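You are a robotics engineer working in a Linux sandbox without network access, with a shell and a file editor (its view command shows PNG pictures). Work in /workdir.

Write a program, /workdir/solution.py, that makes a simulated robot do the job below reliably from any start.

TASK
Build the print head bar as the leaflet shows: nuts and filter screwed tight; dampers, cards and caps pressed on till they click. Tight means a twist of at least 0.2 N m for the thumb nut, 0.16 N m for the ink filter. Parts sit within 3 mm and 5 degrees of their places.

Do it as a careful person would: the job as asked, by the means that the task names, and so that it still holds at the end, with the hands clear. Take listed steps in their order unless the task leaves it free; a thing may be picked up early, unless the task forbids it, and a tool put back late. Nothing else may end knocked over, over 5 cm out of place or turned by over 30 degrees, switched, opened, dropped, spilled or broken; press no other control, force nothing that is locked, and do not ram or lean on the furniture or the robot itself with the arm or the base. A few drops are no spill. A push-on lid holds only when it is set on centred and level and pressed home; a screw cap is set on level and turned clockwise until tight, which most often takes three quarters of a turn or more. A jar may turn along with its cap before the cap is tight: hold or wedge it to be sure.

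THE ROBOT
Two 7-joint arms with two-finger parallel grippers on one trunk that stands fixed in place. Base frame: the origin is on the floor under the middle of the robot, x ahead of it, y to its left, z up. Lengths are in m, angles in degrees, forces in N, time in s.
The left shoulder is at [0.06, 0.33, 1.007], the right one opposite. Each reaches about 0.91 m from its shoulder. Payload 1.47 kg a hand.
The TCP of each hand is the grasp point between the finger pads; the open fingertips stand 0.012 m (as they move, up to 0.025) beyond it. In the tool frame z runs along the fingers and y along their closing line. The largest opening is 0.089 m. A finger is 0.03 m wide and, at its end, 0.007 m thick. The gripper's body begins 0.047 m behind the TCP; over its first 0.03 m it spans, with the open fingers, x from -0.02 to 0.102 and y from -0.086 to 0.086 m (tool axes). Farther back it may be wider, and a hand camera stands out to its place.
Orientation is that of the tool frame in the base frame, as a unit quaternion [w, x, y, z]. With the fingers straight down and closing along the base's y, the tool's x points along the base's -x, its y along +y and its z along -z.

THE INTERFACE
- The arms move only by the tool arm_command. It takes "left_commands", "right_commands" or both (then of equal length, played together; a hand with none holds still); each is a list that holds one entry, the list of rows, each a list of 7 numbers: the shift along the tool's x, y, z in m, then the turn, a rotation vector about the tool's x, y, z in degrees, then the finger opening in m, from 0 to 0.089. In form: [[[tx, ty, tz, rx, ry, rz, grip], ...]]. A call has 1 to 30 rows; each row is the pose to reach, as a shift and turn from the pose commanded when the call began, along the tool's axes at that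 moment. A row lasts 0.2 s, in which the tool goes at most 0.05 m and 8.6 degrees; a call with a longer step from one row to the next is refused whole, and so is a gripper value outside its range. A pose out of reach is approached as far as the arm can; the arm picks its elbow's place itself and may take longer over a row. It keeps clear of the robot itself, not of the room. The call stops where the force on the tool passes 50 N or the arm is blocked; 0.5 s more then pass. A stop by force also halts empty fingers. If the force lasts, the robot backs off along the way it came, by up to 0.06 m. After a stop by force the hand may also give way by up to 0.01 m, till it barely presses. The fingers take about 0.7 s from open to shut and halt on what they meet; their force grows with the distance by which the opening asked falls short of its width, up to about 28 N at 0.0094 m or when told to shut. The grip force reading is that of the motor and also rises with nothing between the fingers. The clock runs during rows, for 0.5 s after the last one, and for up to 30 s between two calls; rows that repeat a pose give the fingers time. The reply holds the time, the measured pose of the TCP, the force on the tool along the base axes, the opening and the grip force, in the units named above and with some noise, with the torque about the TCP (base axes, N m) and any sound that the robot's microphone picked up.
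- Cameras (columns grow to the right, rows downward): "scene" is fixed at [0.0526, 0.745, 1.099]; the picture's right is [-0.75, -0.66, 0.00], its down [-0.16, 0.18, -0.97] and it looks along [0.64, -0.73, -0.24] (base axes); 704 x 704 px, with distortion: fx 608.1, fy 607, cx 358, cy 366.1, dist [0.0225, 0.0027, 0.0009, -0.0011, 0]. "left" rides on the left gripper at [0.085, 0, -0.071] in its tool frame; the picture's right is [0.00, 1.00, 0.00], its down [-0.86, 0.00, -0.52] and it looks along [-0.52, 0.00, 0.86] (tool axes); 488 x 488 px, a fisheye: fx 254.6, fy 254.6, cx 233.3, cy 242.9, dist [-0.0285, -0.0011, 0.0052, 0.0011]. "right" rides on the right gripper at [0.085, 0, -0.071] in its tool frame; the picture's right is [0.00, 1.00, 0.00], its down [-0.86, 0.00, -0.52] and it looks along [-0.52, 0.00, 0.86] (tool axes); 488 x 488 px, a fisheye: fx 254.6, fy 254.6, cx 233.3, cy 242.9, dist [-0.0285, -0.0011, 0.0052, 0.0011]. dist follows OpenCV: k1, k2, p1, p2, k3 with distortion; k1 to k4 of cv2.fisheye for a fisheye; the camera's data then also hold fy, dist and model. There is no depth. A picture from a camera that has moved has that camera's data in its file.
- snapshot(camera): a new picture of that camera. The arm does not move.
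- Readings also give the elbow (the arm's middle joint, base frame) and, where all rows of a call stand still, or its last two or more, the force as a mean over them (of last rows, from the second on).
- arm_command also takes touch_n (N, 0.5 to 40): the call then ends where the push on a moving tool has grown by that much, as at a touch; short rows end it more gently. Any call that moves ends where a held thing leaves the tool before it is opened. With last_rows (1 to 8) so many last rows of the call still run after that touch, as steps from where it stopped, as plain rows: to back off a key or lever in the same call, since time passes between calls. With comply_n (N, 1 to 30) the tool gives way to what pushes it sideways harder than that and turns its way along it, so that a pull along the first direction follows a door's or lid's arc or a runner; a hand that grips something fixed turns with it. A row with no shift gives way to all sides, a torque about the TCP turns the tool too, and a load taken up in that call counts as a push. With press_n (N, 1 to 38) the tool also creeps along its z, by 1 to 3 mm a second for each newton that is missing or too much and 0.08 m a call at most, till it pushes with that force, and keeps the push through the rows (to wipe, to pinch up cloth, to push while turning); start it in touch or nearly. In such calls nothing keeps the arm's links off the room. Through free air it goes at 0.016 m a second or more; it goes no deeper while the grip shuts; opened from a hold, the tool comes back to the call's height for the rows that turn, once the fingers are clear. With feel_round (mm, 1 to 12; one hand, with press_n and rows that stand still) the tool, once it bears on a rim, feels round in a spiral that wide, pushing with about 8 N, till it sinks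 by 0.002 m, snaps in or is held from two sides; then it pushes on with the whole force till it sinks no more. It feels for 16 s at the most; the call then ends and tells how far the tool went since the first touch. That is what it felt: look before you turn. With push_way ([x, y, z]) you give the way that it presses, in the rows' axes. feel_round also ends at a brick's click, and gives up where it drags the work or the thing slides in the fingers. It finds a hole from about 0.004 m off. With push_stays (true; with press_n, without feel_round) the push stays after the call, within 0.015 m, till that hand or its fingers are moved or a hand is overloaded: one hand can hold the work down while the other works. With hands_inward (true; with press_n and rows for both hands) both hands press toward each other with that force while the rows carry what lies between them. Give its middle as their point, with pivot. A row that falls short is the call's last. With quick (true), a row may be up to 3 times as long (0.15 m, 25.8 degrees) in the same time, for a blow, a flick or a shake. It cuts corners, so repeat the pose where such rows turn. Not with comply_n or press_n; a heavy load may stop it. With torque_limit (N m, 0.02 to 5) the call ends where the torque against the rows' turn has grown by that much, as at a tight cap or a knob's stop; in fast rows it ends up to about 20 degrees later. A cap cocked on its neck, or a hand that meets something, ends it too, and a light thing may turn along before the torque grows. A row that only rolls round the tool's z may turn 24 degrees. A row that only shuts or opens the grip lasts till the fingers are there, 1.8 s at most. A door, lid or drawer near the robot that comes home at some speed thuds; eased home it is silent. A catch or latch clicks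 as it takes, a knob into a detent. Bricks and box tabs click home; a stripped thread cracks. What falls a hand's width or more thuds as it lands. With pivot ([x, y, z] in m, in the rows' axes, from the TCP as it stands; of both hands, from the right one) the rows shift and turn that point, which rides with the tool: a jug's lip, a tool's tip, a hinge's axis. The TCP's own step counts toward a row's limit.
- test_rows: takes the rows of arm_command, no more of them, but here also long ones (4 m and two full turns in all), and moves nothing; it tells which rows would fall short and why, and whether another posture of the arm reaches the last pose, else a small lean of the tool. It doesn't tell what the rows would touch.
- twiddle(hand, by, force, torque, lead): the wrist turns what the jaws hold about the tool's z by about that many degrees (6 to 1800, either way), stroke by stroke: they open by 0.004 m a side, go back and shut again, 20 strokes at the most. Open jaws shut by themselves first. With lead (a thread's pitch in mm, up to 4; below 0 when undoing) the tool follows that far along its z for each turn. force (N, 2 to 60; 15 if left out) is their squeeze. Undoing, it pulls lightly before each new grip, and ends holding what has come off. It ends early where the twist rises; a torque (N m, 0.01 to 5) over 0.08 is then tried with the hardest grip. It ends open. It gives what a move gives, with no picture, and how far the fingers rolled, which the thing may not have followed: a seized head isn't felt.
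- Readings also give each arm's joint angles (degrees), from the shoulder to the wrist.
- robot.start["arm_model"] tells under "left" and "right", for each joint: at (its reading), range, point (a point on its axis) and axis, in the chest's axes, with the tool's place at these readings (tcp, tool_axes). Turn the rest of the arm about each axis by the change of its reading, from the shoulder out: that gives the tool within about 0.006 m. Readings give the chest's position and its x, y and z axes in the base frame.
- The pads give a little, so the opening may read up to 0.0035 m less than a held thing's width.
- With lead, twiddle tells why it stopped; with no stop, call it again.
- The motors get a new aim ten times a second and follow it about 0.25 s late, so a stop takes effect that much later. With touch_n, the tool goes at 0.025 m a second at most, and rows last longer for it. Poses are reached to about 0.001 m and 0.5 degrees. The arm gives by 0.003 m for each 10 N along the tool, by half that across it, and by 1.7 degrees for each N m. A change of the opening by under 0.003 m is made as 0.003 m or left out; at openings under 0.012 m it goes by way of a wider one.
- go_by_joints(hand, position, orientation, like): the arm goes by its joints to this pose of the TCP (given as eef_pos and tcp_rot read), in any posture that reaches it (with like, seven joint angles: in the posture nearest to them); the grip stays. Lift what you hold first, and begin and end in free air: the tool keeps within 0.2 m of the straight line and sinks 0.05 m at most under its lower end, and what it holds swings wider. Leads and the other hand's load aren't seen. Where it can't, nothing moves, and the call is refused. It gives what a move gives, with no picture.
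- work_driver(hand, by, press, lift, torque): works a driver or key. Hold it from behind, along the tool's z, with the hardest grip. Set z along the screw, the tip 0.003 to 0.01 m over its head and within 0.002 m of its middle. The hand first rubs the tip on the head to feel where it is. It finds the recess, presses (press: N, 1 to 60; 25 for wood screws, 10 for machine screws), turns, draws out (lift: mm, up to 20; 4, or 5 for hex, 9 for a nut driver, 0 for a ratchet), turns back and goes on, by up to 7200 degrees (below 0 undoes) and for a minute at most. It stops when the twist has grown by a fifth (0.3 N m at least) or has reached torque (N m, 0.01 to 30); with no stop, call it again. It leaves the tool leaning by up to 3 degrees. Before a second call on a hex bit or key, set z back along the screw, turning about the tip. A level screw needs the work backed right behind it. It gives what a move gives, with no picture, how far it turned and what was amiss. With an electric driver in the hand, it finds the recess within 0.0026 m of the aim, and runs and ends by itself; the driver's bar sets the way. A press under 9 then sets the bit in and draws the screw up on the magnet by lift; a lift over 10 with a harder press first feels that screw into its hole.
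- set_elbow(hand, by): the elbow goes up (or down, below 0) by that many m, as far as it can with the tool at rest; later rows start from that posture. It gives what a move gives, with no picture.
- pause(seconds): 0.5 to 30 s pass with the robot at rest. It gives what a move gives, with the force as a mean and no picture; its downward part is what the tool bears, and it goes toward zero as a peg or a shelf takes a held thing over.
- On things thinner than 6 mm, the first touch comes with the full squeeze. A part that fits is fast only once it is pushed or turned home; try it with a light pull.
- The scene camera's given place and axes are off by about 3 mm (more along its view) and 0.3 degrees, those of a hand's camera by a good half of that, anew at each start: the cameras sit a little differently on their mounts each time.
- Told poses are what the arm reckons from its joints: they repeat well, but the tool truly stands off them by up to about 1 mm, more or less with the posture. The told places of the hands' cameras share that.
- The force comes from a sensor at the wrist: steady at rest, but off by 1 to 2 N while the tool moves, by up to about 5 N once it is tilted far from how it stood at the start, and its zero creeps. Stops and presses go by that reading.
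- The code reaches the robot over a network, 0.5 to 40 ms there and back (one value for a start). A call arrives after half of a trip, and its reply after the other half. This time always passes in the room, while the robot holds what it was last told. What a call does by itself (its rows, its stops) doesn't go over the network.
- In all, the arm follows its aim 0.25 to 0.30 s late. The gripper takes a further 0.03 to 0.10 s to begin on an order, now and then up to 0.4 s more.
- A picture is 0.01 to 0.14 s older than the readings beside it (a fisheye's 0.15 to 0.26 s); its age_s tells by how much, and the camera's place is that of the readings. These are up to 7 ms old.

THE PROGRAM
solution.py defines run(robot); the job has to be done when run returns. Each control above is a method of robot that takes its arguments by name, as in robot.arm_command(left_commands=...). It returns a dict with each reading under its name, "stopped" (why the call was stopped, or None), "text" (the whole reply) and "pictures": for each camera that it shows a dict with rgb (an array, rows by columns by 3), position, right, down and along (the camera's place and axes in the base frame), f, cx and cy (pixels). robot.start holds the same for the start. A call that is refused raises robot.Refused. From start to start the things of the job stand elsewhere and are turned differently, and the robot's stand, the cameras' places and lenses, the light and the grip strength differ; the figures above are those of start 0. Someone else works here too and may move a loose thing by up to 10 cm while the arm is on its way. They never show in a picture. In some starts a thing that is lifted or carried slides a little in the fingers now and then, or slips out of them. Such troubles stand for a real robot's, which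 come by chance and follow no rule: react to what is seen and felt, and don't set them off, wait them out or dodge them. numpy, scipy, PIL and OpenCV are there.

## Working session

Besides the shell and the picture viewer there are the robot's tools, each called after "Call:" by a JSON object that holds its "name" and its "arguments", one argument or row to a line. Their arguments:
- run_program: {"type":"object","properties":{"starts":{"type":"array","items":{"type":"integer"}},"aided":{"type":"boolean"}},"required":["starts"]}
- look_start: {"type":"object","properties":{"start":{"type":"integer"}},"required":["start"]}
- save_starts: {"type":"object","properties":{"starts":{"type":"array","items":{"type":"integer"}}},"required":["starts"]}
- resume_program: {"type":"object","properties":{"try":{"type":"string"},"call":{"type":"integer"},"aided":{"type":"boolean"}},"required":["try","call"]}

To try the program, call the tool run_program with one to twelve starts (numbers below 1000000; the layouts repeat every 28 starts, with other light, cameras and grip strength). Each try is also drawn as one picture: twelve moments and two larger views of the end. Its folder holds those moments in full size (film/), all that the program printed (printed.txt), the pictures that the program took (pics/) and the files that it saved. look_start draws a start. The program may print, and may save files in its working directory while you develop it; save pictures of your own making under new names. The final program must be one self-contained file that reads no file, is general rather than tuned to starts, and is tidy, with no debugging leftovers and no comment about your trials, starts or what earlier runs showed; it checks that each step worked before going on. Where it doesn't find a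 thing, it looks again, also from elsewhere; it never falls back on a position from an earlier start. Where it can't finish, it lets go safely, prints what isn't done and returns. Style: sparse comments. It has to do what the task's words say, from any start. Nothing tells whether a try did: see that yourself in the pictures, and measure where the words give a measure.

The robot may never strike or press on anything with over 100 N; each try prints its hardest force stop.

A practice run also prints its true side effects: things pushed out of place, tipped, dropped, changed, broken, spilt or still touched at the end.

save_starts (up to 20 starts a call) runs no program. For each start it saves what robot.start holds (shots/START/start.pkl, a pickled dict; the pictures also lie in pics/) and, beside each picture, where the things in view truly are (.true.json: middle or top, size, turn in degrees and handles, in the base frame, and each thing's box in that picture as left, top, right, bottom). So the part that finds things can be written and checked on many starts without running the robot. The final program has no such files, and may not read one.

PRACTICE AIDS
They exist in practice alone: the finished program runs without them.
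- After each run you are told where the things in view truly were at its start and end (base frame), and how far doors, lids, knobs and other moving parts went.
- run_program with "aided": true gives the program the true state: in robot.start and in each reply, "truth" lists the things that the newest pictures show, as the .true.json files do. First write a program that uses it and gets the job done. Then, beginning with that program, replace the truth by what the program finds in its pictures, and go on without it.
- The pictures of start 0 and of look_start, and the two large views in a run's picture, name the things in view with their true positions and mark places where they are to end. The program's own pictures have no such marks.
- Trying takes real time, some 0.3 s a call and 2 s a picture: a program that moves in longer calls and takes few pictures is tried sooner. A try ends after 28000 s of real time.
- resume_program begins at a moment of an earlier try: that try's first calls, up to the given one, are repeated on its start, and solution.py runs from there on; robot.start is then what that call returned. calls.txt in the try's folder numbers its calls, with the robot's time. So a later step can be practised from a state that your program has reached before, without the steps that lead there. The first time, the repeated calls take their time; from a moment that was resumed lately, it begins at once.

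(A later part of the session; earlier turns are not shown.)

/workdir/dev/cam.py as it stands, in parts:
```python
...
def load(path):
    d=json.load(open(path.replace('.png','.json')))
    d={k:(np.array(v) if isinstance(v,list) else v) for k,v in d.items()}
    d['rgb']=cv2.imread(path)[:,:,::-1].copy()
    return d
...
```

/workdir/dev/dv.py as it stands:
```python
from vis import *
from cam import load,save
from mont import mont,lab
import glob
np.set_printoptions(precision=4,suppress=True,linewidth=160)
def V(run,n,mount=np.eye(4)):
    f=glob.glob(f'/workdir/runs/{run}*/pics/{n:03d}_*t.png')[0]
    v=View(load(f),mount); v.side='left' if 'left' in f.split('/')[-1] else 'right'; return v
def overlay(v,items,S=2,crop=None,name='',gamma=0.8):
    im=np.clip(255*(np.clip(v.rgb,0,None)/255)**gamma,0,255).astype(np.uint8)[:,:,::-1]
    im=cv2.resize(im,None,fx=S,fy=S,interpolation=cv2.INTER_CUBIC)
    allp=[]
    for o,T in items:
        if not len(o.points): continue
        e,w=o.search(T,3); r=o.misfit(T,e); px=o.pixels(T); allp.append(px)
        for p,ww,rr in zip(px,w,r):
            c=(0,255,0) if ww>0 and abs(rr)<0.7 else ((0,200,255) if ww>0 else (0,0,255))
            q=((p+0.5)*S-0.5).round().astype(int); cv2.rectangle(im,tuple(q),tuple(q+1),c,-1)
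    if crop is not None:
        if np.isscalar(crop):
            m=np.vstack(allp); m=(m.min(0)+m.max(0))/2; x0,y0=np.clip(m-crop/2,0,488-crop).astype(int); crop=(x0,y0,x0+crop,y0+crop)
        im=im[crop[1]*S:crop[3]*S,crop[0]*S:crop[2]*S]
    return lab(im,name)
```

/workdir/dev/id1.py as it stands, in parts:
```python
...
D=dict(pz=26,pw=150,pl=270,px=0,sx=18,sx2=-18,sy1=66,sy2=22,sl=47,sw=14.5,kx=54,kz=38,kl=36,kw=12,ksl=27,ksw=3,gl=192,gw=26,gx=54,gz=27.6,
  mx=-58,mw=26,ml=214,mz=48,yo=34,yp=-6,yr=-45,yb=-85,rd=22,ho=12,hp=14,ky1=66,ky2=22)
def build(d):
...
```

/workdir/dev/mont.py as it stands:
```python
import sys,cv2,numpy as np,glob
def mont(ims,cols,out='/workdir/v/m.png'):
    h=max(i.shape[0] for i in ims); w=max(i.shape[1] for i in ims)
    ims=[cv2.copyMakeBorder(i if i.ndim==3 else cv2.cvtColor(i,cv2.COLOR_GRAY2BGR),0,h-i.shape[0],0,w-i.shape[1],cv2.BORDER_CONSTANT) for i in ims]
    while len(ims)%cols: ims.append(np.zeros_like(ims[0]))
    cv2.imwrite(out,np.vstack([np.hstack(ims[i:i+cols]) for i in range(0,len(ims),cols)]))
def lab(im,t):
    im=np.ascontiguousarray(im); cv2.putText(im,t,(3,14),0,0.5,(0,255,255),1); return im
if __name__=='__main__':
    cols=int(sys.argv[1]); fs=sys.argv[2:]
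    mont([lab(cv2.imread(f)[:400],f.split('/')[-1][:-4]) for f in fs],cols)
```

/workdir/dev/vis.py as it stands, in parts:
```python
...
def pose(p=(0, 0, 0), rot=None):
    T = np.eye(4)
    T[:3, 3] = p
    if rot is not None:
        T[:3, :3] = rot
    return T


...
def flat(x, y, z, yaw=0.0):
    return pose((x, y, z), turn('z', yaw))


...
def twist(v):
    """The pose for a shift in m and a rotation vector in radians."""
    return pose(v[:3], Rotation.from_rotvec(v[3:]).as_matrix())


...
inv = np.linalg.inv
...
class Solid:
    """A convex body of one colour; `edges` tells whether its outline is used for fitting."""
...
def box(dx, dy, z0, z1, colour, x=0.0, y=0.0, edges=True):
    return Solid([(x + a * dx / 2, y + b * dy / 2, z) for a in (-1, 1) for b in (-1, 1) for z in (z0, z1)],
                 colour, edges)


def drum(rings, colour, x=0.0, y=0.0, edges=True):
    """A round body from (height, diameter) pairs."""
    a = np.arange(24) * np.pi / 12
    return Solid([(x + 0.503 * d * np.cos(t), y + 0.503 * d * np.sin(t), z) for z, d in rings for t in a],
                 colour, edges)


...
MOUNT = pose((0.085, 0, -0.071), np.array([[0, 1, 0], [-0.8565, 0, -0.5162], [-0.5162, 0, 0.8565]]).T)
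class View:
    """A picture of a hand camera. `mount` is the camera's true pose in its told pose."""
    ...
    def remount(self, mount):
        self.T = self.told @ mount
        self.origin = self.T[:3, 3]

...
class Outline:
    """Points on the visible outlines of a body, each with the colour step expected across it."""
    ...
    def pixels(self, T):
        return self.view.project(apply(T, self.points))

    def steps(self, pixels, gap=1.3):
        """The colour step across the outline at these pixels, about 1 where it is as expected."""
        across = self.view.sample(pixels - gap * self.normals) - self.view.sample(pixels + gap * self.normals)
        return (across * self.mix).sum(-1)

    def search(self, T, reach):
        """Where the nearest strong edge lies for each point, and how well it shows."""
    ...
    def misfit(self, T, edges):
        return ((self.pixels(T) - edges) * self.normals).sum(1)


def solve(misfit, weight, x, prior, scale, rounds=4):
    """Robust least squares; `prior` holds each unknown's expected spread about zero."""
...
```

```bash
cd /workdir; python3 - <<'EOF'
import pickle,numpy as np,glob
from scipy.spatial.transform import Rotation as Rot
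np.set_printoptions(precision=4,suppress=True,linewidth=150)
A=[]
for f in glob.glob('runs/01[01]*/log.pkl'):
    for side,pos,rot,p,op,j,cp,cR in pickle.load(open(f,'rb')):
        A.append(np.r_[rot.T@(p['position']-pos),rot.T@p['right'],rot.T@p['along']])
        if '010' in f: print(side,(pos-cp)*1000,Rot.from_matrix(cR.T@rot).as_rotvec(degrees=True).round(2),op,j)
A=np.array(A); print(A.mean(0).round(5).tolist()); print(A.std(0))
EOF
```

```text
left [-0.2 -2.2  2.7] [ 0.46 -0.31  0.1 ] 0.0888 [173.1, -52.5, -122.4, 75.4, -56.7, 65.5, -114.8]
left [0.9 0.8 0.7] [-0.14 -0.1  -0.26] 0.0888 [170.7, -53.1, -127.3, 72.9, -33.6, 66.9, -49.4]
left [-0.8 -0.4 -0.5] [-0.06  0.21  0.16] 0.0888 [171.4, -50.3, -126.9, 81.5, -42.5, 54.5, 3.9]
left [ 0.2  0.2 -0.1] [ 0.23  0.34 -0.11] 0.0888 [175.3, -57.2, -118.0, 71.1, -49.6, 78.5, 54.0]
left [ 0.1 -0.4 -0.3] [-0.27 -0.42  0.19] 0.0888 [172.0, -53.2, -122.5, 84.7, -65.8, 58.2, 65.3]
left [0.  0.4 0.2] [ 0.03  0.13 -0.11] 0.0888 [175.2, -65.2, -113.0, 79.5, -90.7, 64.1, 76.6]
left [-0.1 -1.1  0.8] [0.21 0.1  0.25] 0.0888 [158.7, -64.9, -105.3, 84.0, -71.8, 73.5, 58.4]
left [0.2 0.5 0. ] [-0.11  0.15 -0.35] 0.0888 [169.1, -61.3, -108.2, 78.0, -66.7, 75.2, 106.8]
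left [-0.3  0.4 -0.8] [ 0.38 -0.25 -0.12] 0.0888 [170.1, -63.9, -109.9, 73.9, -61.4, 66.3, 146.5]
left [0.  0.3 0. ] [ 0.11 -0.    0.  ] 0.0601 [112.2, -62.4, -80.6, 110.6, -61.1, 88.3, 44.5]
left [0. 0. 0.] [0. 0. 0.] 0.04 [112.2, -62.4, -80.6, 110.6, -61.1, 88.3, 44.5]
left [0. 0. 0.] [0. 0. 0.] 0.03 [112.2, -62.4, -80.6, 110.6, -61.1, 88.3, 44.5]
left [0. 0. 0.] [0. 0. 0.] 0.0148 [112.2, -62.4, -80.6, 110.6, -61.1, 88.3, 44.5]
left [0. 0. 0.] [0. 0. 0.] 0.0 [112.2, -62.4, -80.6, 110.6, -61.1, 88.3, 44.5]
left [0. 0. 0.] [0. 0. 0.] 0.0888 [112.2, -62.4, -80.6, 110.6, -61.1, 88.3, 44.5]
right [-0.1  0.1  0.8] [-0.08  0.01 -0.04] 0.0888 [31.2, 37.9, -3.9, 78.7, -6.0, 50.3, -138.3]
right [-0.1  1.  -0.2] [-0.07  0.3  -0.09] 0.0888 [30.2, 41.1, -10.7, 74.5, 18.8, 62.2, -76.2]
right [ 1.  -0.1  0.2] [-0.14 -0.24 -0.04] 0.0888 [43.5, 39.4, -21.4, 82.1, 23.2, 49.0, -31.2]
right [-0.2  0.3 -0.1] [0.11 0.11 0.11] 0.0888 [50.4, 44.1, -30.4, 73.4, 22.3, 68.2, 19.1]
right [-0.5  0.  -0.5] [ 0.09 -0.19  0.13] 0.0888 [59.8, 43.0, -36.7, 88.8, 21.0, 38.9, 20.2]
right [ 0.1 -0.1  0.1] [ 0.06 -0.09 -0.22] 0.0888 [63.9, 50.7, -39.0, 84.4, 19.2, 29.5, 27.8]
right [-0.6  0.4  0.2] [-0.13  0.33  0.22] 0.0888 [49.7, 40.4, -32.3, 88.7, 21.3, 47.9, 12.6]
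right [ 0.5 -0.5 -0.3] [-0.19 -0.12 -0.31] 0.0888 [59.9, 44.6, -41.2, 80.6, 27.4, 56.7, 60.8]
right [-0.2 -0.2  0.4] [0.1  0.07 0.05] 0.0888 [58.4, 48.7, -43.4, 75.9, 42.8, 56.7, 97.6]
right [-0.5  1.2  0. ] [-0.34  0.23 -0.  ] 0.0601 [48.9, 8.5, -47.2, 116.5, 7.4, 57.7, -1.7]
right [ 0.   0.  -0.1] [0. 0. 0.] 0.04 [48.9, 8.5, -47.2, 116.5, 7.4, 57.7, -1.7]
right [0. 0. 0.] [0. 0. 0.] 0.03 [48.9, 8.5, -47.2, 116.5, 7.4, 57.7, -1.7]
right [0. 0. 0.] [0. 0. 0.] 0.0148 [48.9, 8.5, -47.2, 116.5, 7.4, 57.7, -1.7]
right [0. 0. 0.] [0. 0. 0.] 0.0 [48.9, 8.5, -47.2, 116.5, 7.4, 57.7, -1.7]
right [0. 0. 0.] [0. 0. 0.] 0.0888 [48.9, 8.5, -47.2, 116.5, 7.4, 57.7, -1.7]
[0.08526, -0.00015, -0.07048, 0.00081, 1.00001, -0.00051, -0.51717, 0.00084, 0.85588]
[0.0004 0.0004 0.0002 0.0011 0.     0.0014 0.0009 0.0012 0.0006]
```

```bash
cd /workdir; python3 - <<'EOF'
import pickle,numpy as np,glob
np.set_printoptions(precision=2,suppress=True,linewidth=150)
for f in sorted(glob.glob('runs/01[01]*/log.pkl')):
  for sd in ('left','right'):
    A=[]
    for side,pos,rot,p,op,j,cp,cR in pickle.load(open(f,'rb')):
        if side==sd: A.append(np.r_[rot.T@(p['position']-pos),rot.T@p['right'],rot.T@p['along']]*1000)
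    A=np.array(A); print(A[:10].mean(0),A[:10].std(0))
    if '010' in f and sd=='left': print(A)
EOF
cd dev; cat > id2.py <<'EOF'
from id1 import *
import pickle
from scipy.optimize import least_squares
runs=['010_start27','011_start8','011_start100','011_start1001']
views=[]
for ri,r in enumerate(runs):
    fs=[f for f in sorted(glob.glob(f'../runs/{r}/pics/*t.png')) if '/000_' not in f]
    for k,f in enumerate(fs):
        if k%15<9:
            v=View(load(f)); v.run=ri; v.cam=2*ri+k//15; views.append(v)
keys=list(D); keys.remove('px') if 0 else None
nd=len(keys)
x=np.zeros(nd+4*len(runs)+6*2*len(runs)+6*len(views))
prior=np.r_[np.full(nd,3.0),np.tile([.02,.02,.0001,.03],len(runs)),np.tile([.002]*3+[.003]*3,2*len(runs)),np.tile([.0004]*3+[.001]*3,len(views))]
def parts(x):
    return dict(zip(keys,np.array([D[k] for k in keys])+x[:nd])),x[nd:nd+4*len(runs)].reshape(-1,4),x[nd+4*len(runs):nd+16*len(runs)].reshape(-1,6),x[nd+16*len(runs):].reshape(-1,6)
def TT(p): return flat(0.69+p[0],p[1],0.74+p[2],np.degrees(p[3]))
def pts(S,idx):
    C=[s.corners for s in S]; off=np.cumsum([0]+[len(c) for c in C]); C=np.vstack(C)
    k,i,j=idx[:,:3].astype(int).T; s=idx[:,3:]
    return C[off[k]+i]*(1-s)+C[off[k]+j]*s
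# coarse plate position
S=build(D)
for ri in range(len(runs)):
    v=[v for v in views if v.run==ri][9]; T=flat(0.69,0,0.74); o=Outline(v,S,T,spacing=8); best=None
    for dx in np.arange(-.04,.04,.002):
        for dy in np.arange(-.02,.02,.002):
            sc=np.clip(o.steps(o.pixels(flat(0.69+dx,dy,0.74)),2.5),-1,1).mean()
            if best is None or sc>best[0]: best=(sc,dx,dy)
    print(best); x[nd+4*ri:nd+4*ri+2]=best[1:]
for it,(reach,scale) in enumerate([(8,3),(6,2),(4,1.5),(3,1),(2,.7),(2,.5)]):
    d,P,M,E=parts(x); S=build(d)
    dS=[build({**d,k:d[k]+0.01}) for k in keys]
    H=np.diag(1/prior**2); g=x/prior**2; allr=[]
    for vi,v in enumerate(views):
        v.remount(twist(M[v.cam])@twist(E[vi])); T=TT(P[v.run]); o=Outline(v,S,T); e,w=o.search(T,reach); r=o.misfit(T,e)
        cols=[];J=[]
        p0=o.points.copy()
        for k,s in enumerate(dS):
            o.points=pts(s,o.index); J.append((o.misfit(T,e)-r)/0.01); cols.append(k)
        o.points=p0
        for k in range(4):
            q=P[v.run].copy(); q[k]+=1e-5; J.append((o.misfit(TT(q),e)-r)/1e-5); cols.append(nd+4*v.run+k)
        for k in range(6):
            q=M[v.cam].copy(); q[k]+=1e-5; v.remount(twist(q)@twist(E[vi])); jj=(o.misfit(T,e)-r)/1e-5
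            J+= [jj,jj]; cols+=[nd+4*len(runs)+6*v.cam+k,nd+16*len(runs)+6*vi+k]
        v.remount(twist(M[v.cam])@twist(E[vi]))
        J=np.array(J).T; ww=w/(1+(r/scale)**2)**2/1.0
        H[np.ix_(cols,cols)]+=J.T@(J*ww[:,None]); g[cols]+=J.T@(ww*r); allr.append(r[w>0])
    x=x-np.linalg.solve(H,g); a=np.concatenate(allr); print(it,len(a),np.median(abs(a)))
d,P,M,E=parts(x)
print({k:round(float(v),2) for k,v in d.items()}); print(P); print(M*1000); print((E*1000).std(0)); print(E[:18]*1000)
pickle.dump((d,P,M,E),open('id2.pkl','wb'))
S=build(d)
mont([overlay(v,[(Outline(v,S,TT(P[v.run])),TT(P[v.run]))],2,(40,40,440,340)) for v in (views[4],views[14],views[18+3],views[36+16])],2)
EOF
time python3 id2.py
```

```text
[  85.38    0.14  -70.41   -0.45  999.99   -1.46 -517.41    0.99  855.73] [0.3  0.33 0.11 1.24 0.04 1.56 1.23 1.51 0.74]
[[  84.72   -0.33  -70.35    1.36  999.95    1.13 -516.96   -0.27  856.  ]
 [  85.37   -0.35  -70.38   -2.81 1000.     -0.1  -515.83   -1.31  856.69]
 [  85.31    0.02  -70.28   -1.54  999.9    -1.42 -516.1     0.45  856.57]
 [  85.72    0.29  -70.29   -1.2  1000.     -2.4  -517.84    1.4   855.51]
 [  85.26    0.15  -70.5     0.66 1000.03   -2.67 -516.56    2.63  856.2 ]
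 [  85.67    0.03  -70.52    1.02 1000.     -2.62 -517.41    2.75  855.69]
 [  85.59    0.17  -70.49   -0.98 1000.01   -2.85 -517.09    1.85  855.9 ]
 [  85.43    0.49  -70.3     0.47  999.98   -2.81 -520.18    2.61  854.06]
 [  85.03    0.82  -70.39   -0.71 1000.02    1.31 -518.82   -1.51  854.93]
 [  85.64    0.06  -70.63   -0.8  1000.01   -2.21 -517.31    1.37  855.77]
 [  85.64    0.06  -70.63   -0.8  1000.01   -2.11 -517.21    1.37  855.77]
 [  85.64    0.06  -70.63   -0.8  1000.01   -2.21 -517.31    1.37  855.77]
 [  85.64    0.06  -70.63   -0.8  1000.01   -2.11 -517.31    1.37  855.77]
 [  85.64    0.06  -70.63   -0.8  1000.01   -2.11 -517.31    1.37  855.77]
 [  85.64    0.06  -70.63   -0.8  1000.01   -2.11 -517.31    1.37  855.77]]
[  85.16   -0.23  -70.31   -0.28 1000.01   -1.43 -517.34    1.1   855.79] [0.28 0.28 0.15 0.75 0.02 1.37 0.85 1.24 0.54]
[  85.5     0.1   -70.46    0.79  999.99   -0.82 -516.67    1.13  856.17] [0.48 0.46 0.17 0.82 0.02 1.02 0.67 1.1  0.37]
[  85.29   -0.28  -70.25    1.31 1000.01   -0.61 -516.58    1.2   856.23] [0.3  0.31 0.19 0.6  0.03 1.33 1.18 1.14 0.71]
[  85.34    0.06  -70.49    0.57 1000.02   -0.39 -517.17    0.6   855.87] [0.3  0.28 0.17 0.61 0.02 1.11 0.73 1.11 0.46]
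[  85.12   -0.15  -70.35    0.93 1000.     -0.1  -517.04    0.57  855.97] [0.2  0.26 0.2  0.57 0.03 0.83 0.72 0.68 0.44]
[  85.15   -0.39  -70.65    1.74 1000.01    0.46 -517.78    0.47  855.54] [0.36 0.4  0.15 1.05 0.04 0.96 0.64 1.19 0.39]
[  84.87   -0.19  -70.47    1.63 1000.01    0.81 -517.34    0.12  855.79] [0.26 0.22 0.13 0.82 0.02 1.48 1.34 1.5  0.82]
(np.float64(0.681283974511919), np.float64(0.0020000000000000365), np.float64(-1.734723475976807e-17))
(np.float64(0.6785868019600663), np.float64(-0.001999999999999967), np.float64(-1.734723475976807e-17))
(np.float64(0.5914710596678533), np.float64(3.469446951953614e-17), np.float64(-1.734723475976807e-17))
(np.float64(0.650790932129426), np.float64(3.469446951953614e-17), np.float64(-0.0020000000000000157))
0 75884 1.900989305755471
1 76881 0.3060008514224873
2 76848 0.20323032803805316
3 76680 0.18576966329419667
4 76098 0.17440655125947951
5 76095 0.16734608243160365
{'pz': 28.71, 'pw': 147.47, 'pl': 269.3, 'px': 0.38, 'sx': 17.71, 'sx2': -17.09, 'sy1': 65.76, 'sy2': 21.95, 'sl': 46.69, 'sw': 14.86, 'kx': 53.27, 'kz': 39.64, 'kl': 35.89, 'kw': 10.83, 'ksl': 26.4, 'ksw': 3.54, 'gl': 188.81, 'gw': 25.44, 'gx': 53.24, 'gz': 30.73, 'mx': -57.53, 'mw': 23.57, 'ml': 208.91, 'mz': 50.92, 'yo': 34.8, 'yp': -5.0, 'yr': -44.95, 'yb': -84.84, 'rd': 20.77, 'ho': 13.85, 'hp': 15.1, 'ky1': 65.83, 'ky2': 21.95}
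[[-0.0001  0.0001 -0.     -0.0023]
 [-0.0006  0.0007 -0.      0.0041]
 [ 0.0004  0.0001  0.     -0.0013]
 [-0.0002 -0.0003  0.     -0.0012]]
[[ 0.9195  2.7514 -3.0827  0.4392  1.3632  2.1251]
 [ 1.1614 -0.1213  0.4954  0.2232 -1.8689  1.0249]
 [ 0.5954  0.5577 -2.132   1.6533  3.3905 -2.3789]
 [-0.2747  2.0483  0.1804 -3.7784 -0.0493 -0.7202]
 [ 1.5374  2.9027 -1.7113  0.8525  2.404   0.7292]
 [ 1.3719  1.7554 -1.6753 -1.3807 -1.9085  1.3312]
 [ 1.3339  0.76   -0.0972 -0.891  -0.6037  1.1795]
 [ 1.9248  0.1703  2.1152 -0.9984  2.0344  0.855 ]]
[0.3574 0.2986 0.3092 0.4442 0.5173 0.5026]
[[-0.0731 -0.3102 -0.3488 -0.1285 -0.1201  1.0637]
 [ 0.3933  0.0341  0.1383 -0.2302  0.8117 -0.4503]
 [ 0.3491  0.055  -0.0242 -0.1121  0.3322 -0.3155]
 [-0.2369  0.2577 -0.0989  0.0518 -0.4024 -0.4261]
 [ 0.1801  0.0867  0.0036 -0.0631 -0.2714  0.7773]
 [ 0.2021  0.2477  0.2262 -0.0376  0.3278  0.5929]
 [-0.5221 -0.261  -0.0242  0.2921 -0.7288 -0.308 ]
 [-0.0725 -0.0558 -0.0162  0.3108 -0.1488 -0.1389]
 [-0.1831  0.056   0.0209 -0.0344  0.3513 -0.559 ]
 [ 0.1007 -0.2783  0.4527 -0.2063  0.6965  0.026 ]
 [ 0.3271  0.2741 -0.0194  0.3952  0.3206  0.4302]
 [ 0.1356 -0.0093  0.2255  0.2637 -0.1049  0.1381]
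 [-0.2091  0.2335  0.0362 -0.2691 -0.7034 -0.0849]
 [ 0.1366 -0.2268 -0.1581  0.3077 -0.3386  0.4183]
 [-0.0748 -0.1321  0.4047  0.1642 -0.0588 -0.3178]
 [ 0.2283 -0.0368 -0.8711  0.1896 -0.1771  0.2163]
 [-0.1479  0.0581 -0.1402  0.0425 -0.0297 -0.2355]
 [-0.4501  0.1127  0.0894 -0.8627  0.1877 -0.4767]]
real	0m10.074s
user	0m17.565s
sys	0m0.260s
```

View /workdir/v/m.png

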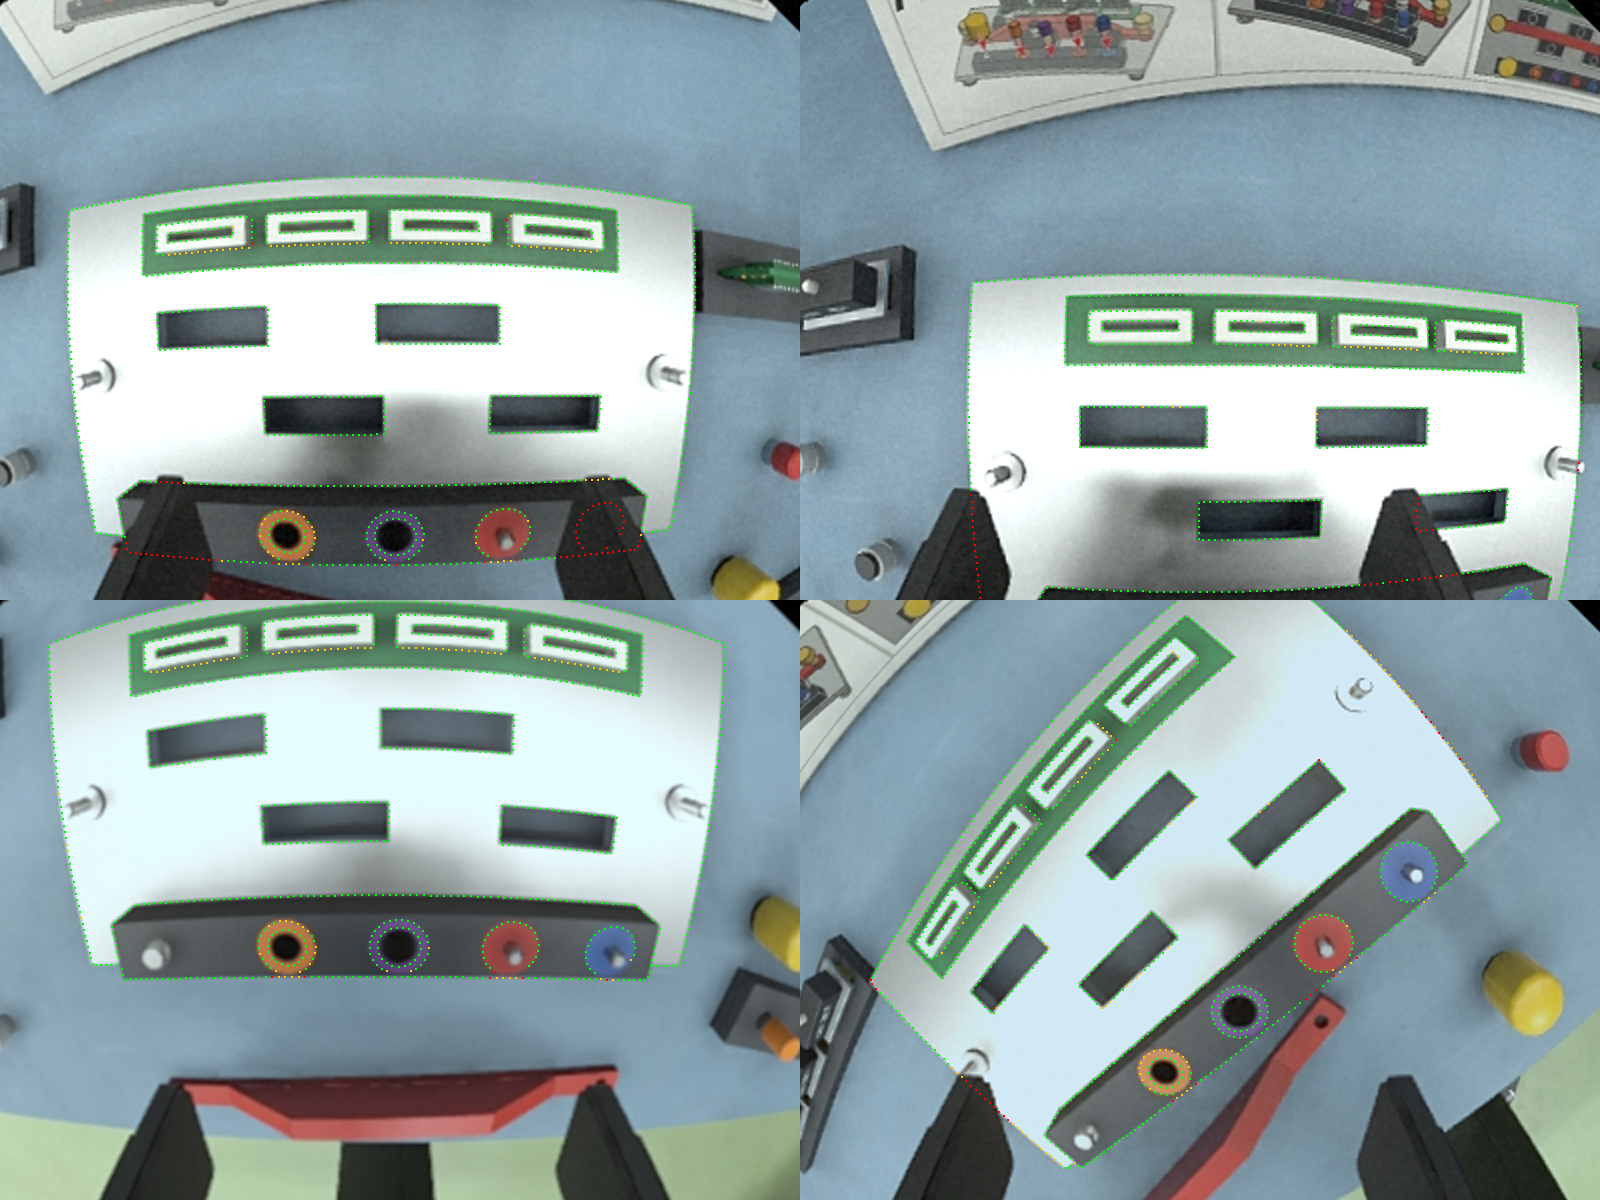

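```bash
cd /workdir/dev; python3 - <<'EOF'
from dv import *
fs=[f for f in sorted(glob.glob('../runs/010_start27/pics/*t.png')) if '/000_' not in f][24:30]
ims=[]
for f in [fs[5],fs[1],fs[3],fs[4]]:
    im=cv2.imread(f)[250:400,60:260] if f==fs[5] else cv2.imread(f)[250:400,110:310]
    ims.append(cv2.resize(np.clip(255*(im/255.*1.3)**0.55,0,255).astype(np.uint8),None,fx=3.5,fy=3.5,interpolation=cv2.INTER_CUBIC))
mont(ims,2)
EOF
```

```text
(no output)
```

View /workdir/v/m.png

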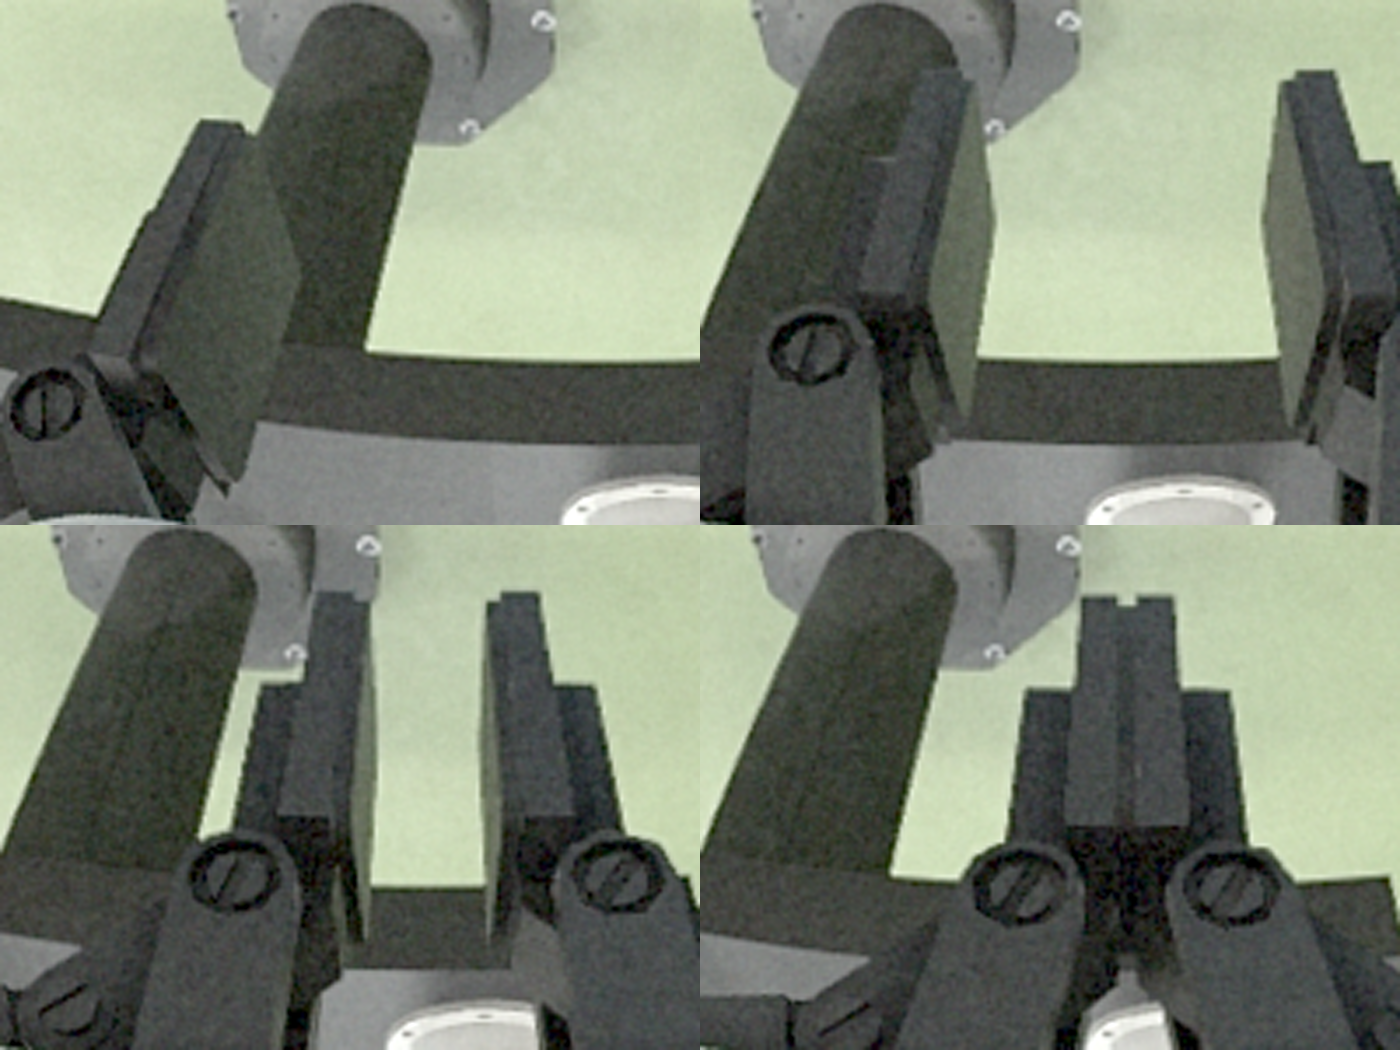

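```bash
cd /workdir/dev; cat > id3.py <<'EOF'
from dv import *
from id1 import build as buildp
import pickle
F=dict(fw=30,ft=7,pt=2,pw=28,pi=1,bw=14,bt=14,bd=8,x0=0,y0=0,t89=12,t60=19,t40=23,t30=24,t15=25,t0=25)
def fingers(d,w):
    tip=np.interp(w,[0,15,30,40,60,88.8],[d[k] for k in ('t0','t15','t30','t40','t60','t89')])
    S=[]; w=w+d['y0']
    for s in (1,-1):
        S.append(box(d['fw'],d['ft']-d['pt'],tip-42,tip,'pad',d['x0'],s*(w/2+(d['ft']+d['pt'])/2)))
        S.append(box(d['pw'],d['pt'],tip-41,tip-d['pi'],'pad',d['x0'],s*(w/2+d['pt']/2)))
        S.append(box(d['bw'],d['bt']-d['ft'],tip-42,tip-d['bd'],'pad',d['x0'],s*(w/2+(d['ft']+d['bt'])/2)))
        S.append(box(26,40,tip-90,tip-36,'pad',0,s*(w/2+22),edges=False))
    return S
def pts(S,idx):
    C=[s.corners for s in S]; off=np.cumsum([0]+[len(c) for c in C]); C=np.vstack(C)
    k,i,j=idx[:,:3].astype(int).T; s=idx[:,3:]
    return C[off[k]+i]*(1-s)+C[off[k]+j]*s
if __name__=='__main__':
  d0,P0,M0,E0=pickle.load(open('id2.pkl','rb'))
  runs=['010_start27','011_start8','011_start100','011_start1001']
  views=[]
  for ri,r in enumerate(runs):
    fs=[f for f in sorted(glob.glob(f'../runs/{r}/pics/*t.png')) if '/000_' not in f]
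    log=pickle.load(open(f'../runs/{r}/log.pkl','rb'))
    for k,f in enumerate(fs):
        if k%15>=9 or k%15 in (0,1,5):
            v=View(load(f)); v.cam=2*ri+k//15; v.w=log[k][4]*1000; views.append(v)
  keys=list(F); nd=len(keys); x=np.zeros(nd+48)
  prior=np.r_[[{'fw':.01,'x0':.01,'t89':.3}.get(k,3.0) for k in keys],np.tile([.002]*3+[.0003]*3,8)]
  for it,(reach,scale) in enumerate([(10,4),(8,3),(6,2),(4,1.5),(3,1),(2,.7),(2,.5),(2,.5)]):
    d=dict(zip(keys,np.array([F[k] for k in keys])+x[:nd])); M=x[nd:].reshape(8,6)+M0*[0,0,0,1,1,1]
    if it==0: x[nd:]=(M0*[1,1,1,0,0,0]).ravel(); M=M0.copy()
    H=np.diag(1/prior**2); g=x/prior**2; allr=[]
    for v in views:
        S=fingers(d,v.w); v.remount(twist(M[v.cam])); T=v.tool; o=Outline(v,S,T,spacing=2); o.mix[:]=-1/250; e,w=o.search(T,reach); r=o.misfit(T,e)
        cols=[];J=[];p0=o.points.copy()
        for k,kk in enumerate(keys):
            o.points=pts(fingers({**d,kk:d[kk]+0.01},v.w),o.index); J.append((o.misfit(T,e)-r)/0.01); cols.append(k)
        o.points=p0
        for k in range(6):
            q=M[v.cam].copy(); q[k]+=1e-5; v.remount(twist(q)); J.append((o.misfit(T,e)-r)/1e-5); cols.append(nd+6*v.cam+k)
        v.remount(twist(M[v.cam]))
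        J=np.array(J).T; ww=w/(1+(r/scale)**2)**2
        H[np.ix_(cols,cols)]+=J.T@(J*ww[:,None]); g[cols]+=J.T@(ww*r); allr.append(r[w>0])
    x=x-np.linalg.solve(H,g); a=np.concatenate(allr); print(it,len(a),np.median(abs(a)))
  print({k:round(float(v),2) for k,v in d.items()})
  Rm=MOUNT[:3,:3]
  print(np.c_[M[:,:3]@Rm.T,M0[:,:3]@Rm.T,(M-M0)[:,:3]@Rm.T]*1000)
  print((np.c_[M[:,:3]@Rm.T,M0[:,:3]@Rm.T]*1000).mean(0))
  mont([overlay(v,[(Outline(v,fingers(d,v.w),v.tool),v.tool)],3,(90,250,380,380),gamma=.55) for v in (views[1],views[13],views[15],views[16])],2)
EOF
time python3 id3.py
```

```text
0 12345 0.9387441397690881
1 12224 0.36837441645890107
2 11965 0.3110291335815733
3 11786 0.28370151470412763
4 11438 0.2639312458317477
5 11058 0.2335335687503724
6 10851 0.1978243891885433
7 10755 0.1784994650587226
{'fw': 30.0, 'ft': 7.26, 'pt': 1.47, 'pw': 29.37, 'pi': -0.27, 'bw': 15.29, 'bt': 13.81, 'bd': 10.12, 'x0': 0.0, 'y0': 0.11, 't89': 11.82, 't60': 20.7, 't40': 23.66, 't30': 24.45, 't15': 24.79, 't0': 23.94}
[[-0.8571  0.8214 -1.5158 -0.7653  0.9195 -4.0606 -0.0918 -0.0981  2.5448]
 [-0.4498  0.9906  2.7739 -0.1519  1.1614  0.4869 -0.298  -0.1708  2.287 ]
 [ 0.5409  0.1705 -0.2439  0.6229  0.5954 -2.1139 -0.0819 -0.4248  1.87  ]
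 [-2.4211  0.0129  1.5794 -1.8475 -0.2747 -0.9028 -0.5735  0.2876  2.4823]
 [-1.4743  1.747  -0.4619 -1.6028  1.5374 -2.9641  0.1285  0.2096  2.5022]
 [-1.2133  0.972  -0.8175 -0.6387  1.3719 -2.341  -0.5746 -0.4     1.5235]
 [-0.8151  1.3234  1.7797 -0.6008  1.3339 -0.4756 -0.2143 -0.0105  2.2553]
 [-1.6089  1.6139  4.3022 -1.2377  1.9248  1.7238 -0.3711 -0.3109  2.5784]]
[-1.0373  0.9565  0.9245 -0.7777  1.0712 -1.3309]
real	0m12.592s
user	0m12.462s
sys	0m0.242s
```

View /workdir/v/m.png

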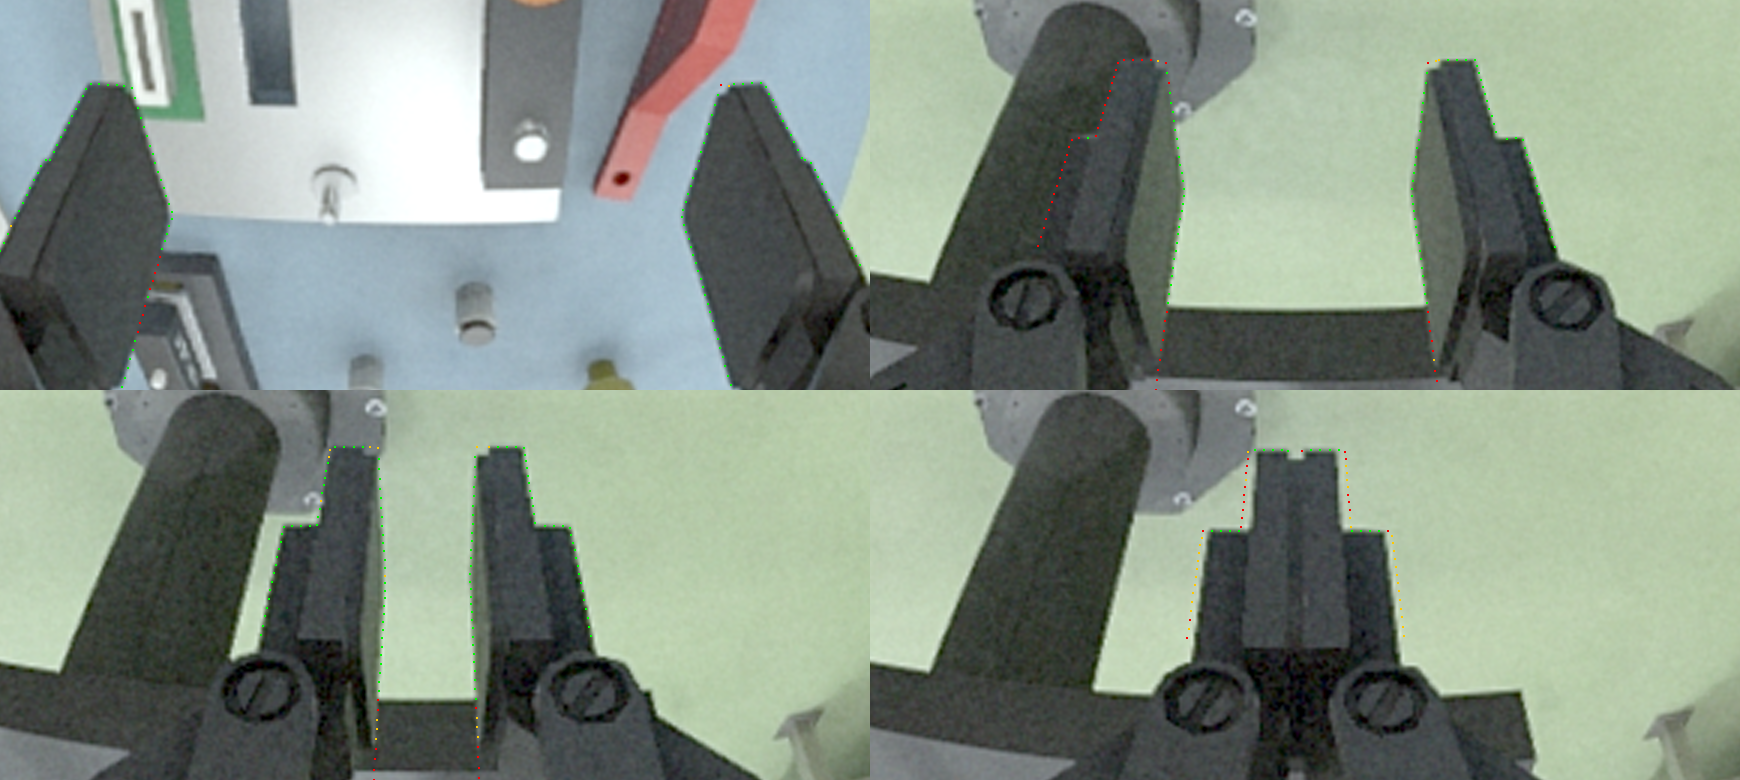

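```bash
cd /workdir/dev; cat > id4.py <<'EOF'
from dv import *
from id3 import pts
import pickle,sys
d0,P0,M0,E0=pickle.load(open('id2.pkl','rb'))
Rm=MOUNT[:3,:3]
MM={'left':twist(np.r_[np.array([-0.8571,0.8214,-1.5158])@Rm/1000,M0[0,3:]]),'right':twist(np.r_[np.array([-0.4498,0.9906,2.7739])@Rm/1000,M0[1,3:]])}
def W(n,run='008'):
    v=V(run,n); v.remount(MM[v.side]); return v
def fitdims(build,D,views,poses,others=(),fixed=(),sched=[(8,3),(6,2),(4,1.5),(3,1),(2,.7),(2,.5)]):
    keys=list(D); nd=len(keys); n=len(poses); x=np.zeros(nd+3*n+3*len(views))
    prior=np.r_[[0.01 if k in fixed else 3.0 for k in keys],np.tile([.002,.002,.02],n),np.full(3*len(views),.0003)]
    base=[v.T.copy() for v in views]
    def TT(i,p): return pose((p[0],p[1],0))@poses[i]@flat(0,0,0,np.degrees(p[2]))
    def setv(v,T,e): v.T=pose(e)@T; v.origin=v.T[:3,3]
    for reach,scale in sched:
        d=dict(zip(keys,np.array([D[k] for k in keys])+x[:nd])); P=x[nd:nd+3*n].reshape(n,3); E=x[nd+3*n:].reshape(-1,3)
        S=build(d); dS=[build({**d,k:d[k]+0.01}) for k in keys]
        H=np.diag(1/prior**2); g=x/prior**2; allr=[]; items=[]
        for vi,v in enumerate(views):
            setv(v,base[vi],E[vi]); items.append([])
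            for i in range(n):
                T=TT(i,P[i]); o=Outline(v,S,T,[(S,TT(j,P[j])) for j in range(n) if j!=i]+list(others),spacing=2.5)
                if len(o.points)<5: continue
                e,w=o.search(T,reach); r=o.misfit(T,e); cols=[];J=[];p0=o.points.copy(); items[-1].append((o,T))
                for k,s in enumerate(dS):
                    o.points=pts(s,o.index); J.append((o.misfit(T,e)-r)/0.01); cols.append(k)
                o.points=p0
                for k in range(3):
                    q=P[i].copy(); q[k]+=1e-5; J.append((o.misfit(TT(i,q),e)-r)/1e-5); cols.append(nd+3*i+k)
                    J.append(-(o.misfit(pose(np.eye(3)[k]*1e-5)@T,e)-r)/1e-5); cols.append(nd+3*n+3*vi+k)
                J=np.array(J).T; ww=w/(1+(r/scale)**2)**2
                H[np.ix_(cols,cols)]+=J.T@(J*ww[:,None]); g[cols]+=J.T@(ww*r); allr.append(r[w>0])
        x=x-np.linalg.solve(H,g)
    sd=np.sqrt(np.diag(np.linalg.inv(H)))
    print({k:f'{v:.1f}'+('?' if s>0.8 else '') for (k,v),s in zip(d.items(),sd)},np.median(abs(np.concatenate(allr))).round(2),(P[:,:2]*1000).round(1).tolist())
    return items
def head(d):
    return [box(d['fw'],d['fl'],d['f0'],d['f1'],'steel'),box(d['bw'],d['bl'],d['f1'],d['b1'],'black'),
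            drum([(d['b1'],d['id']),(d['i1']-1,d['id']),(d['i1'],d['id']-1)],'white'),box(13,45,6,d['f0'],'black',edges=False)]
def card(d):
    return [box(d['t'],d['w'],d['z0'],d['z1'],'card'),box(d['ht'],d['hw'],d['h0'],d['h1'],'card',edges=False)]
def bridge(d):
    return [box(d['t'],d['l'],0,d['h'],'red'),Solid([(a*d['t']/2,b*y,z) for a in(-1,1) for b in (-1,1) for y,z in((d['y0'],d['h']),(d['y1'],d['H']))],'red')]+[drum([(d['h'],d['hd']),(d['h']+.05,d['hd'])],'black',0,s*d['hy']) for s in (-1,1)]
def two(c0,c1,c2=None):
    def f(d):
        S=[drum([(d['zb'],d['d0']),(d['z0'],d['d0'])],c0),drum([(d['z0'],d['d1']-2*d['c0']),(d['z0']+d['c0'],d['d1']),(d['z1']-d['c1'],d['d1']),(d['z1'],d['d1']-2*d['c1'])],c1)]
        if c2: S.append(drum([(d['z1'],d['d2']),(d['z2']-.7,d['d2']),(d['z2'],d['d2']-1.4)],c2))
        return S
    return f
if __name__=='__main__':
    ims=[]
    def show(items,k,c=160): ims.append(overlay(items[k][0][0].view,items[k][:1],3,c,gamma=.6))
    rack=[([box(40,280,0,14,'black')],flat(0.759,0.307,0.74,3))]
    it=fitdims(head,dict(fw=24,fl=52,f0=17,f1=21,bw=18,bl=42,b1=43,id=4.5,i1=51),[W(n) for n in (7,12,17,21,26)],[flat(x,y,0.74,3.4) for x,y in((0.761,0.274),(0.765,0.208),(0.757,0.34),(0.753,0.405))],rack); show(it,0);show(it,1)
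    it=fitdims(card,dict(t=3.5,w=36,z0=14,z1=54,ht=12,hw=22,h0=28,h1=49),[W(n) for n in (65,69,74,89)],[flat(0.737,y,0.74) for y in(-.224,-.176,-.272)],[([box(40,210,0,14,'dark')],flat(0.737,-0.248,0.74))]); show(it,1)
    it=fitdims(bridge,dict(t=15,l=256,h=8,y0=95,y1=55,H=34,hd=7,hy=118),[W(n) for n in (35,40,49,57,110,103)],[flat(.562,.018,.74,-13)]); ims.append(overlay(it[1][0][0].view,it[1],3,(160,20,320,180)))
    it=fitdims(two('white','white','black'),dict(zb=0,d0=15.5,z0=8,d1=16,c0=.5,c1=1,z1=21,d2=13,z2=25),[W(n) for n in (26,40,31)],[flat(.641,.197,.74),flat(.687,.245,.74)],fixed=('zb',)); show(it,0)
    it=fitdims(two('brass','brass'),dict(zb=0,d0=13,z0=15,d1=25.5,c0=1,c1=1.5,z1=30),[W(n) for n in (31,26)],[flat(.539,.339,.74),flat(.579,.251,.74)],fixed=('zb',)); show(it,0)
    blk=[([box(40,115,0,20,'dark')],flat(0.5455,-0.3085,0.74,19))]
    it=fitdims(two('dark','orange'),dict(zb=20,d0=10,z0=27,d1=15,c0=.5,c1=1,z1=50),[W(n) for n in (79,117)],[flat(.536,-.282,.74)],blk); show(it,0)
    it=fitdims(two('steel','purple'),dict(zb=20,d0=12,z0=27,d1=17,c0=.5,c1=1,z1=46),[W(n) for n in (79,117)],[flat(.555,-.335,.74)],blk); show(it,0)
    it=fitdims(two('black','yellow'),dict(zb=0,d0=22,z0=6,d1=30,c0=2,c1=3,z1=43),[W(n) for n in (84,117,110,79,98)],[flat(.5656,-.2073,.74)],fixed=('zb',)); show(it,0)
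    it=fitdims(two('steel','red'),dict(zb=0,d0=15,z0=10,d1=18,c0=.5,c1=1.5,z1=28),[W(n) for n in (89,117,110,79,98,103)],[flat(.6418,-.222,.74)],fixed=('zb',)); show(it,0)
    it=fitdims(two('steel','blue'),dict(zb=0,d0=15,z0=10,d1=18,c0=.5,c1=1.5,z1=28),[W(n) for n in (93,117,79,98)],[flat(.6537,-.3666,.74)],fixed=('zb',)); show(it,0)
    mont([cv2.resize(i,None,fx=.75,fy=.75,interpolation=cv2.INTER_AREA) for i in ims],4)
EOF
time python3 id4.py
```

```text
{'fw': '20.1', 'fl': '51.7', 'f0': '18.7', 'f1': '22.3', 'bw': '18.7', 'bl': '44.0', 'b1': '43.2', 'id': '4.3', 'i1': '50.7'} 0.29 [[0.2, -0.0], [0.0, 0.6], [0.3, -0.6], [0.6, 0.0]]
{'t': '3.3', 'w': '35.4', 'z0': '14.6', 'z1': '53.8', 'ht': '12.0?', 'hw': '22.0?', 'h0': '28.0?', 'h1': '49.0?'} 0.25 [[0.2, 0.6], [0.2, 0.3], [0.2, 1.0]]
{'t': '15.1', 'l': '254.4', 'h': '7.0', 'y0': '89.7', 'y1': '50.0', 'H': '33.0', 'hd': '7.0?', 'hy': '119.4'} 0.18 [[1.8, 0.2]]
{'zb': '-0.0', 'd0': '15.9', 'z0': '6.2?', 'd1': '15.8', 'c0': '-0.0', 'c1': '0.6', 'z1': '20.5', 'd2': '13.2', 'z2': '24.5'} 0.21 [[1.3, 0.9], [2.0, 0.3]]
{'zb': '0.0', 'd0': '13.4', 'z0': '15.9', 'd1': '25.6', 'c0': '0.9', 'c1': '1.6', 'z1': '29.1'} 0.12 [[2.3, 0.5], [2.3, 1.3]]
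{'zb': '20.0?', 'd0': '10.0?', 'z0': '27.4', 'd1': '14.3', 'c0': '1.7', 'c1': '1.3', 'z1': '49.7'} 0.32 [[-0.8, -0.2]]
{'zb': '19.8', 'd0': '11.5', 'z0': '27.2', 'd1': '16.2', 'c0': '1.8', 'c1': '1.4', 'z1': '45.9'} 0.16 [[-1.3, 1.6]]
{'zb': '-0.0', 'd0': '22.9', 'z0': '6.1', 'd1': '29.3', 'c0': '1.5', 'c1': '3.7', 'z1': '41.1'} 0.3 [[1.7, 0.5]]
{'zb': '-0.0', 'd0': '13.6', 'z0': '9.9', 'd1': '17.4', 'c0': '1.3', 'c1': '1.8', 'z1': '27.8'} 0.3 [[1.3, 0.2]]
{'zb': '0.0', 'd0': '14.4?', 'z0': '11.1?', 'd1': '17.2', 'c0': '1.1?', 'c1': '1.5', 'z1': '28.3'} 0.16 [[-0.7, 2.0]]
real	0m2.541s
user	0m2.562s
sys	0m0.099s
```

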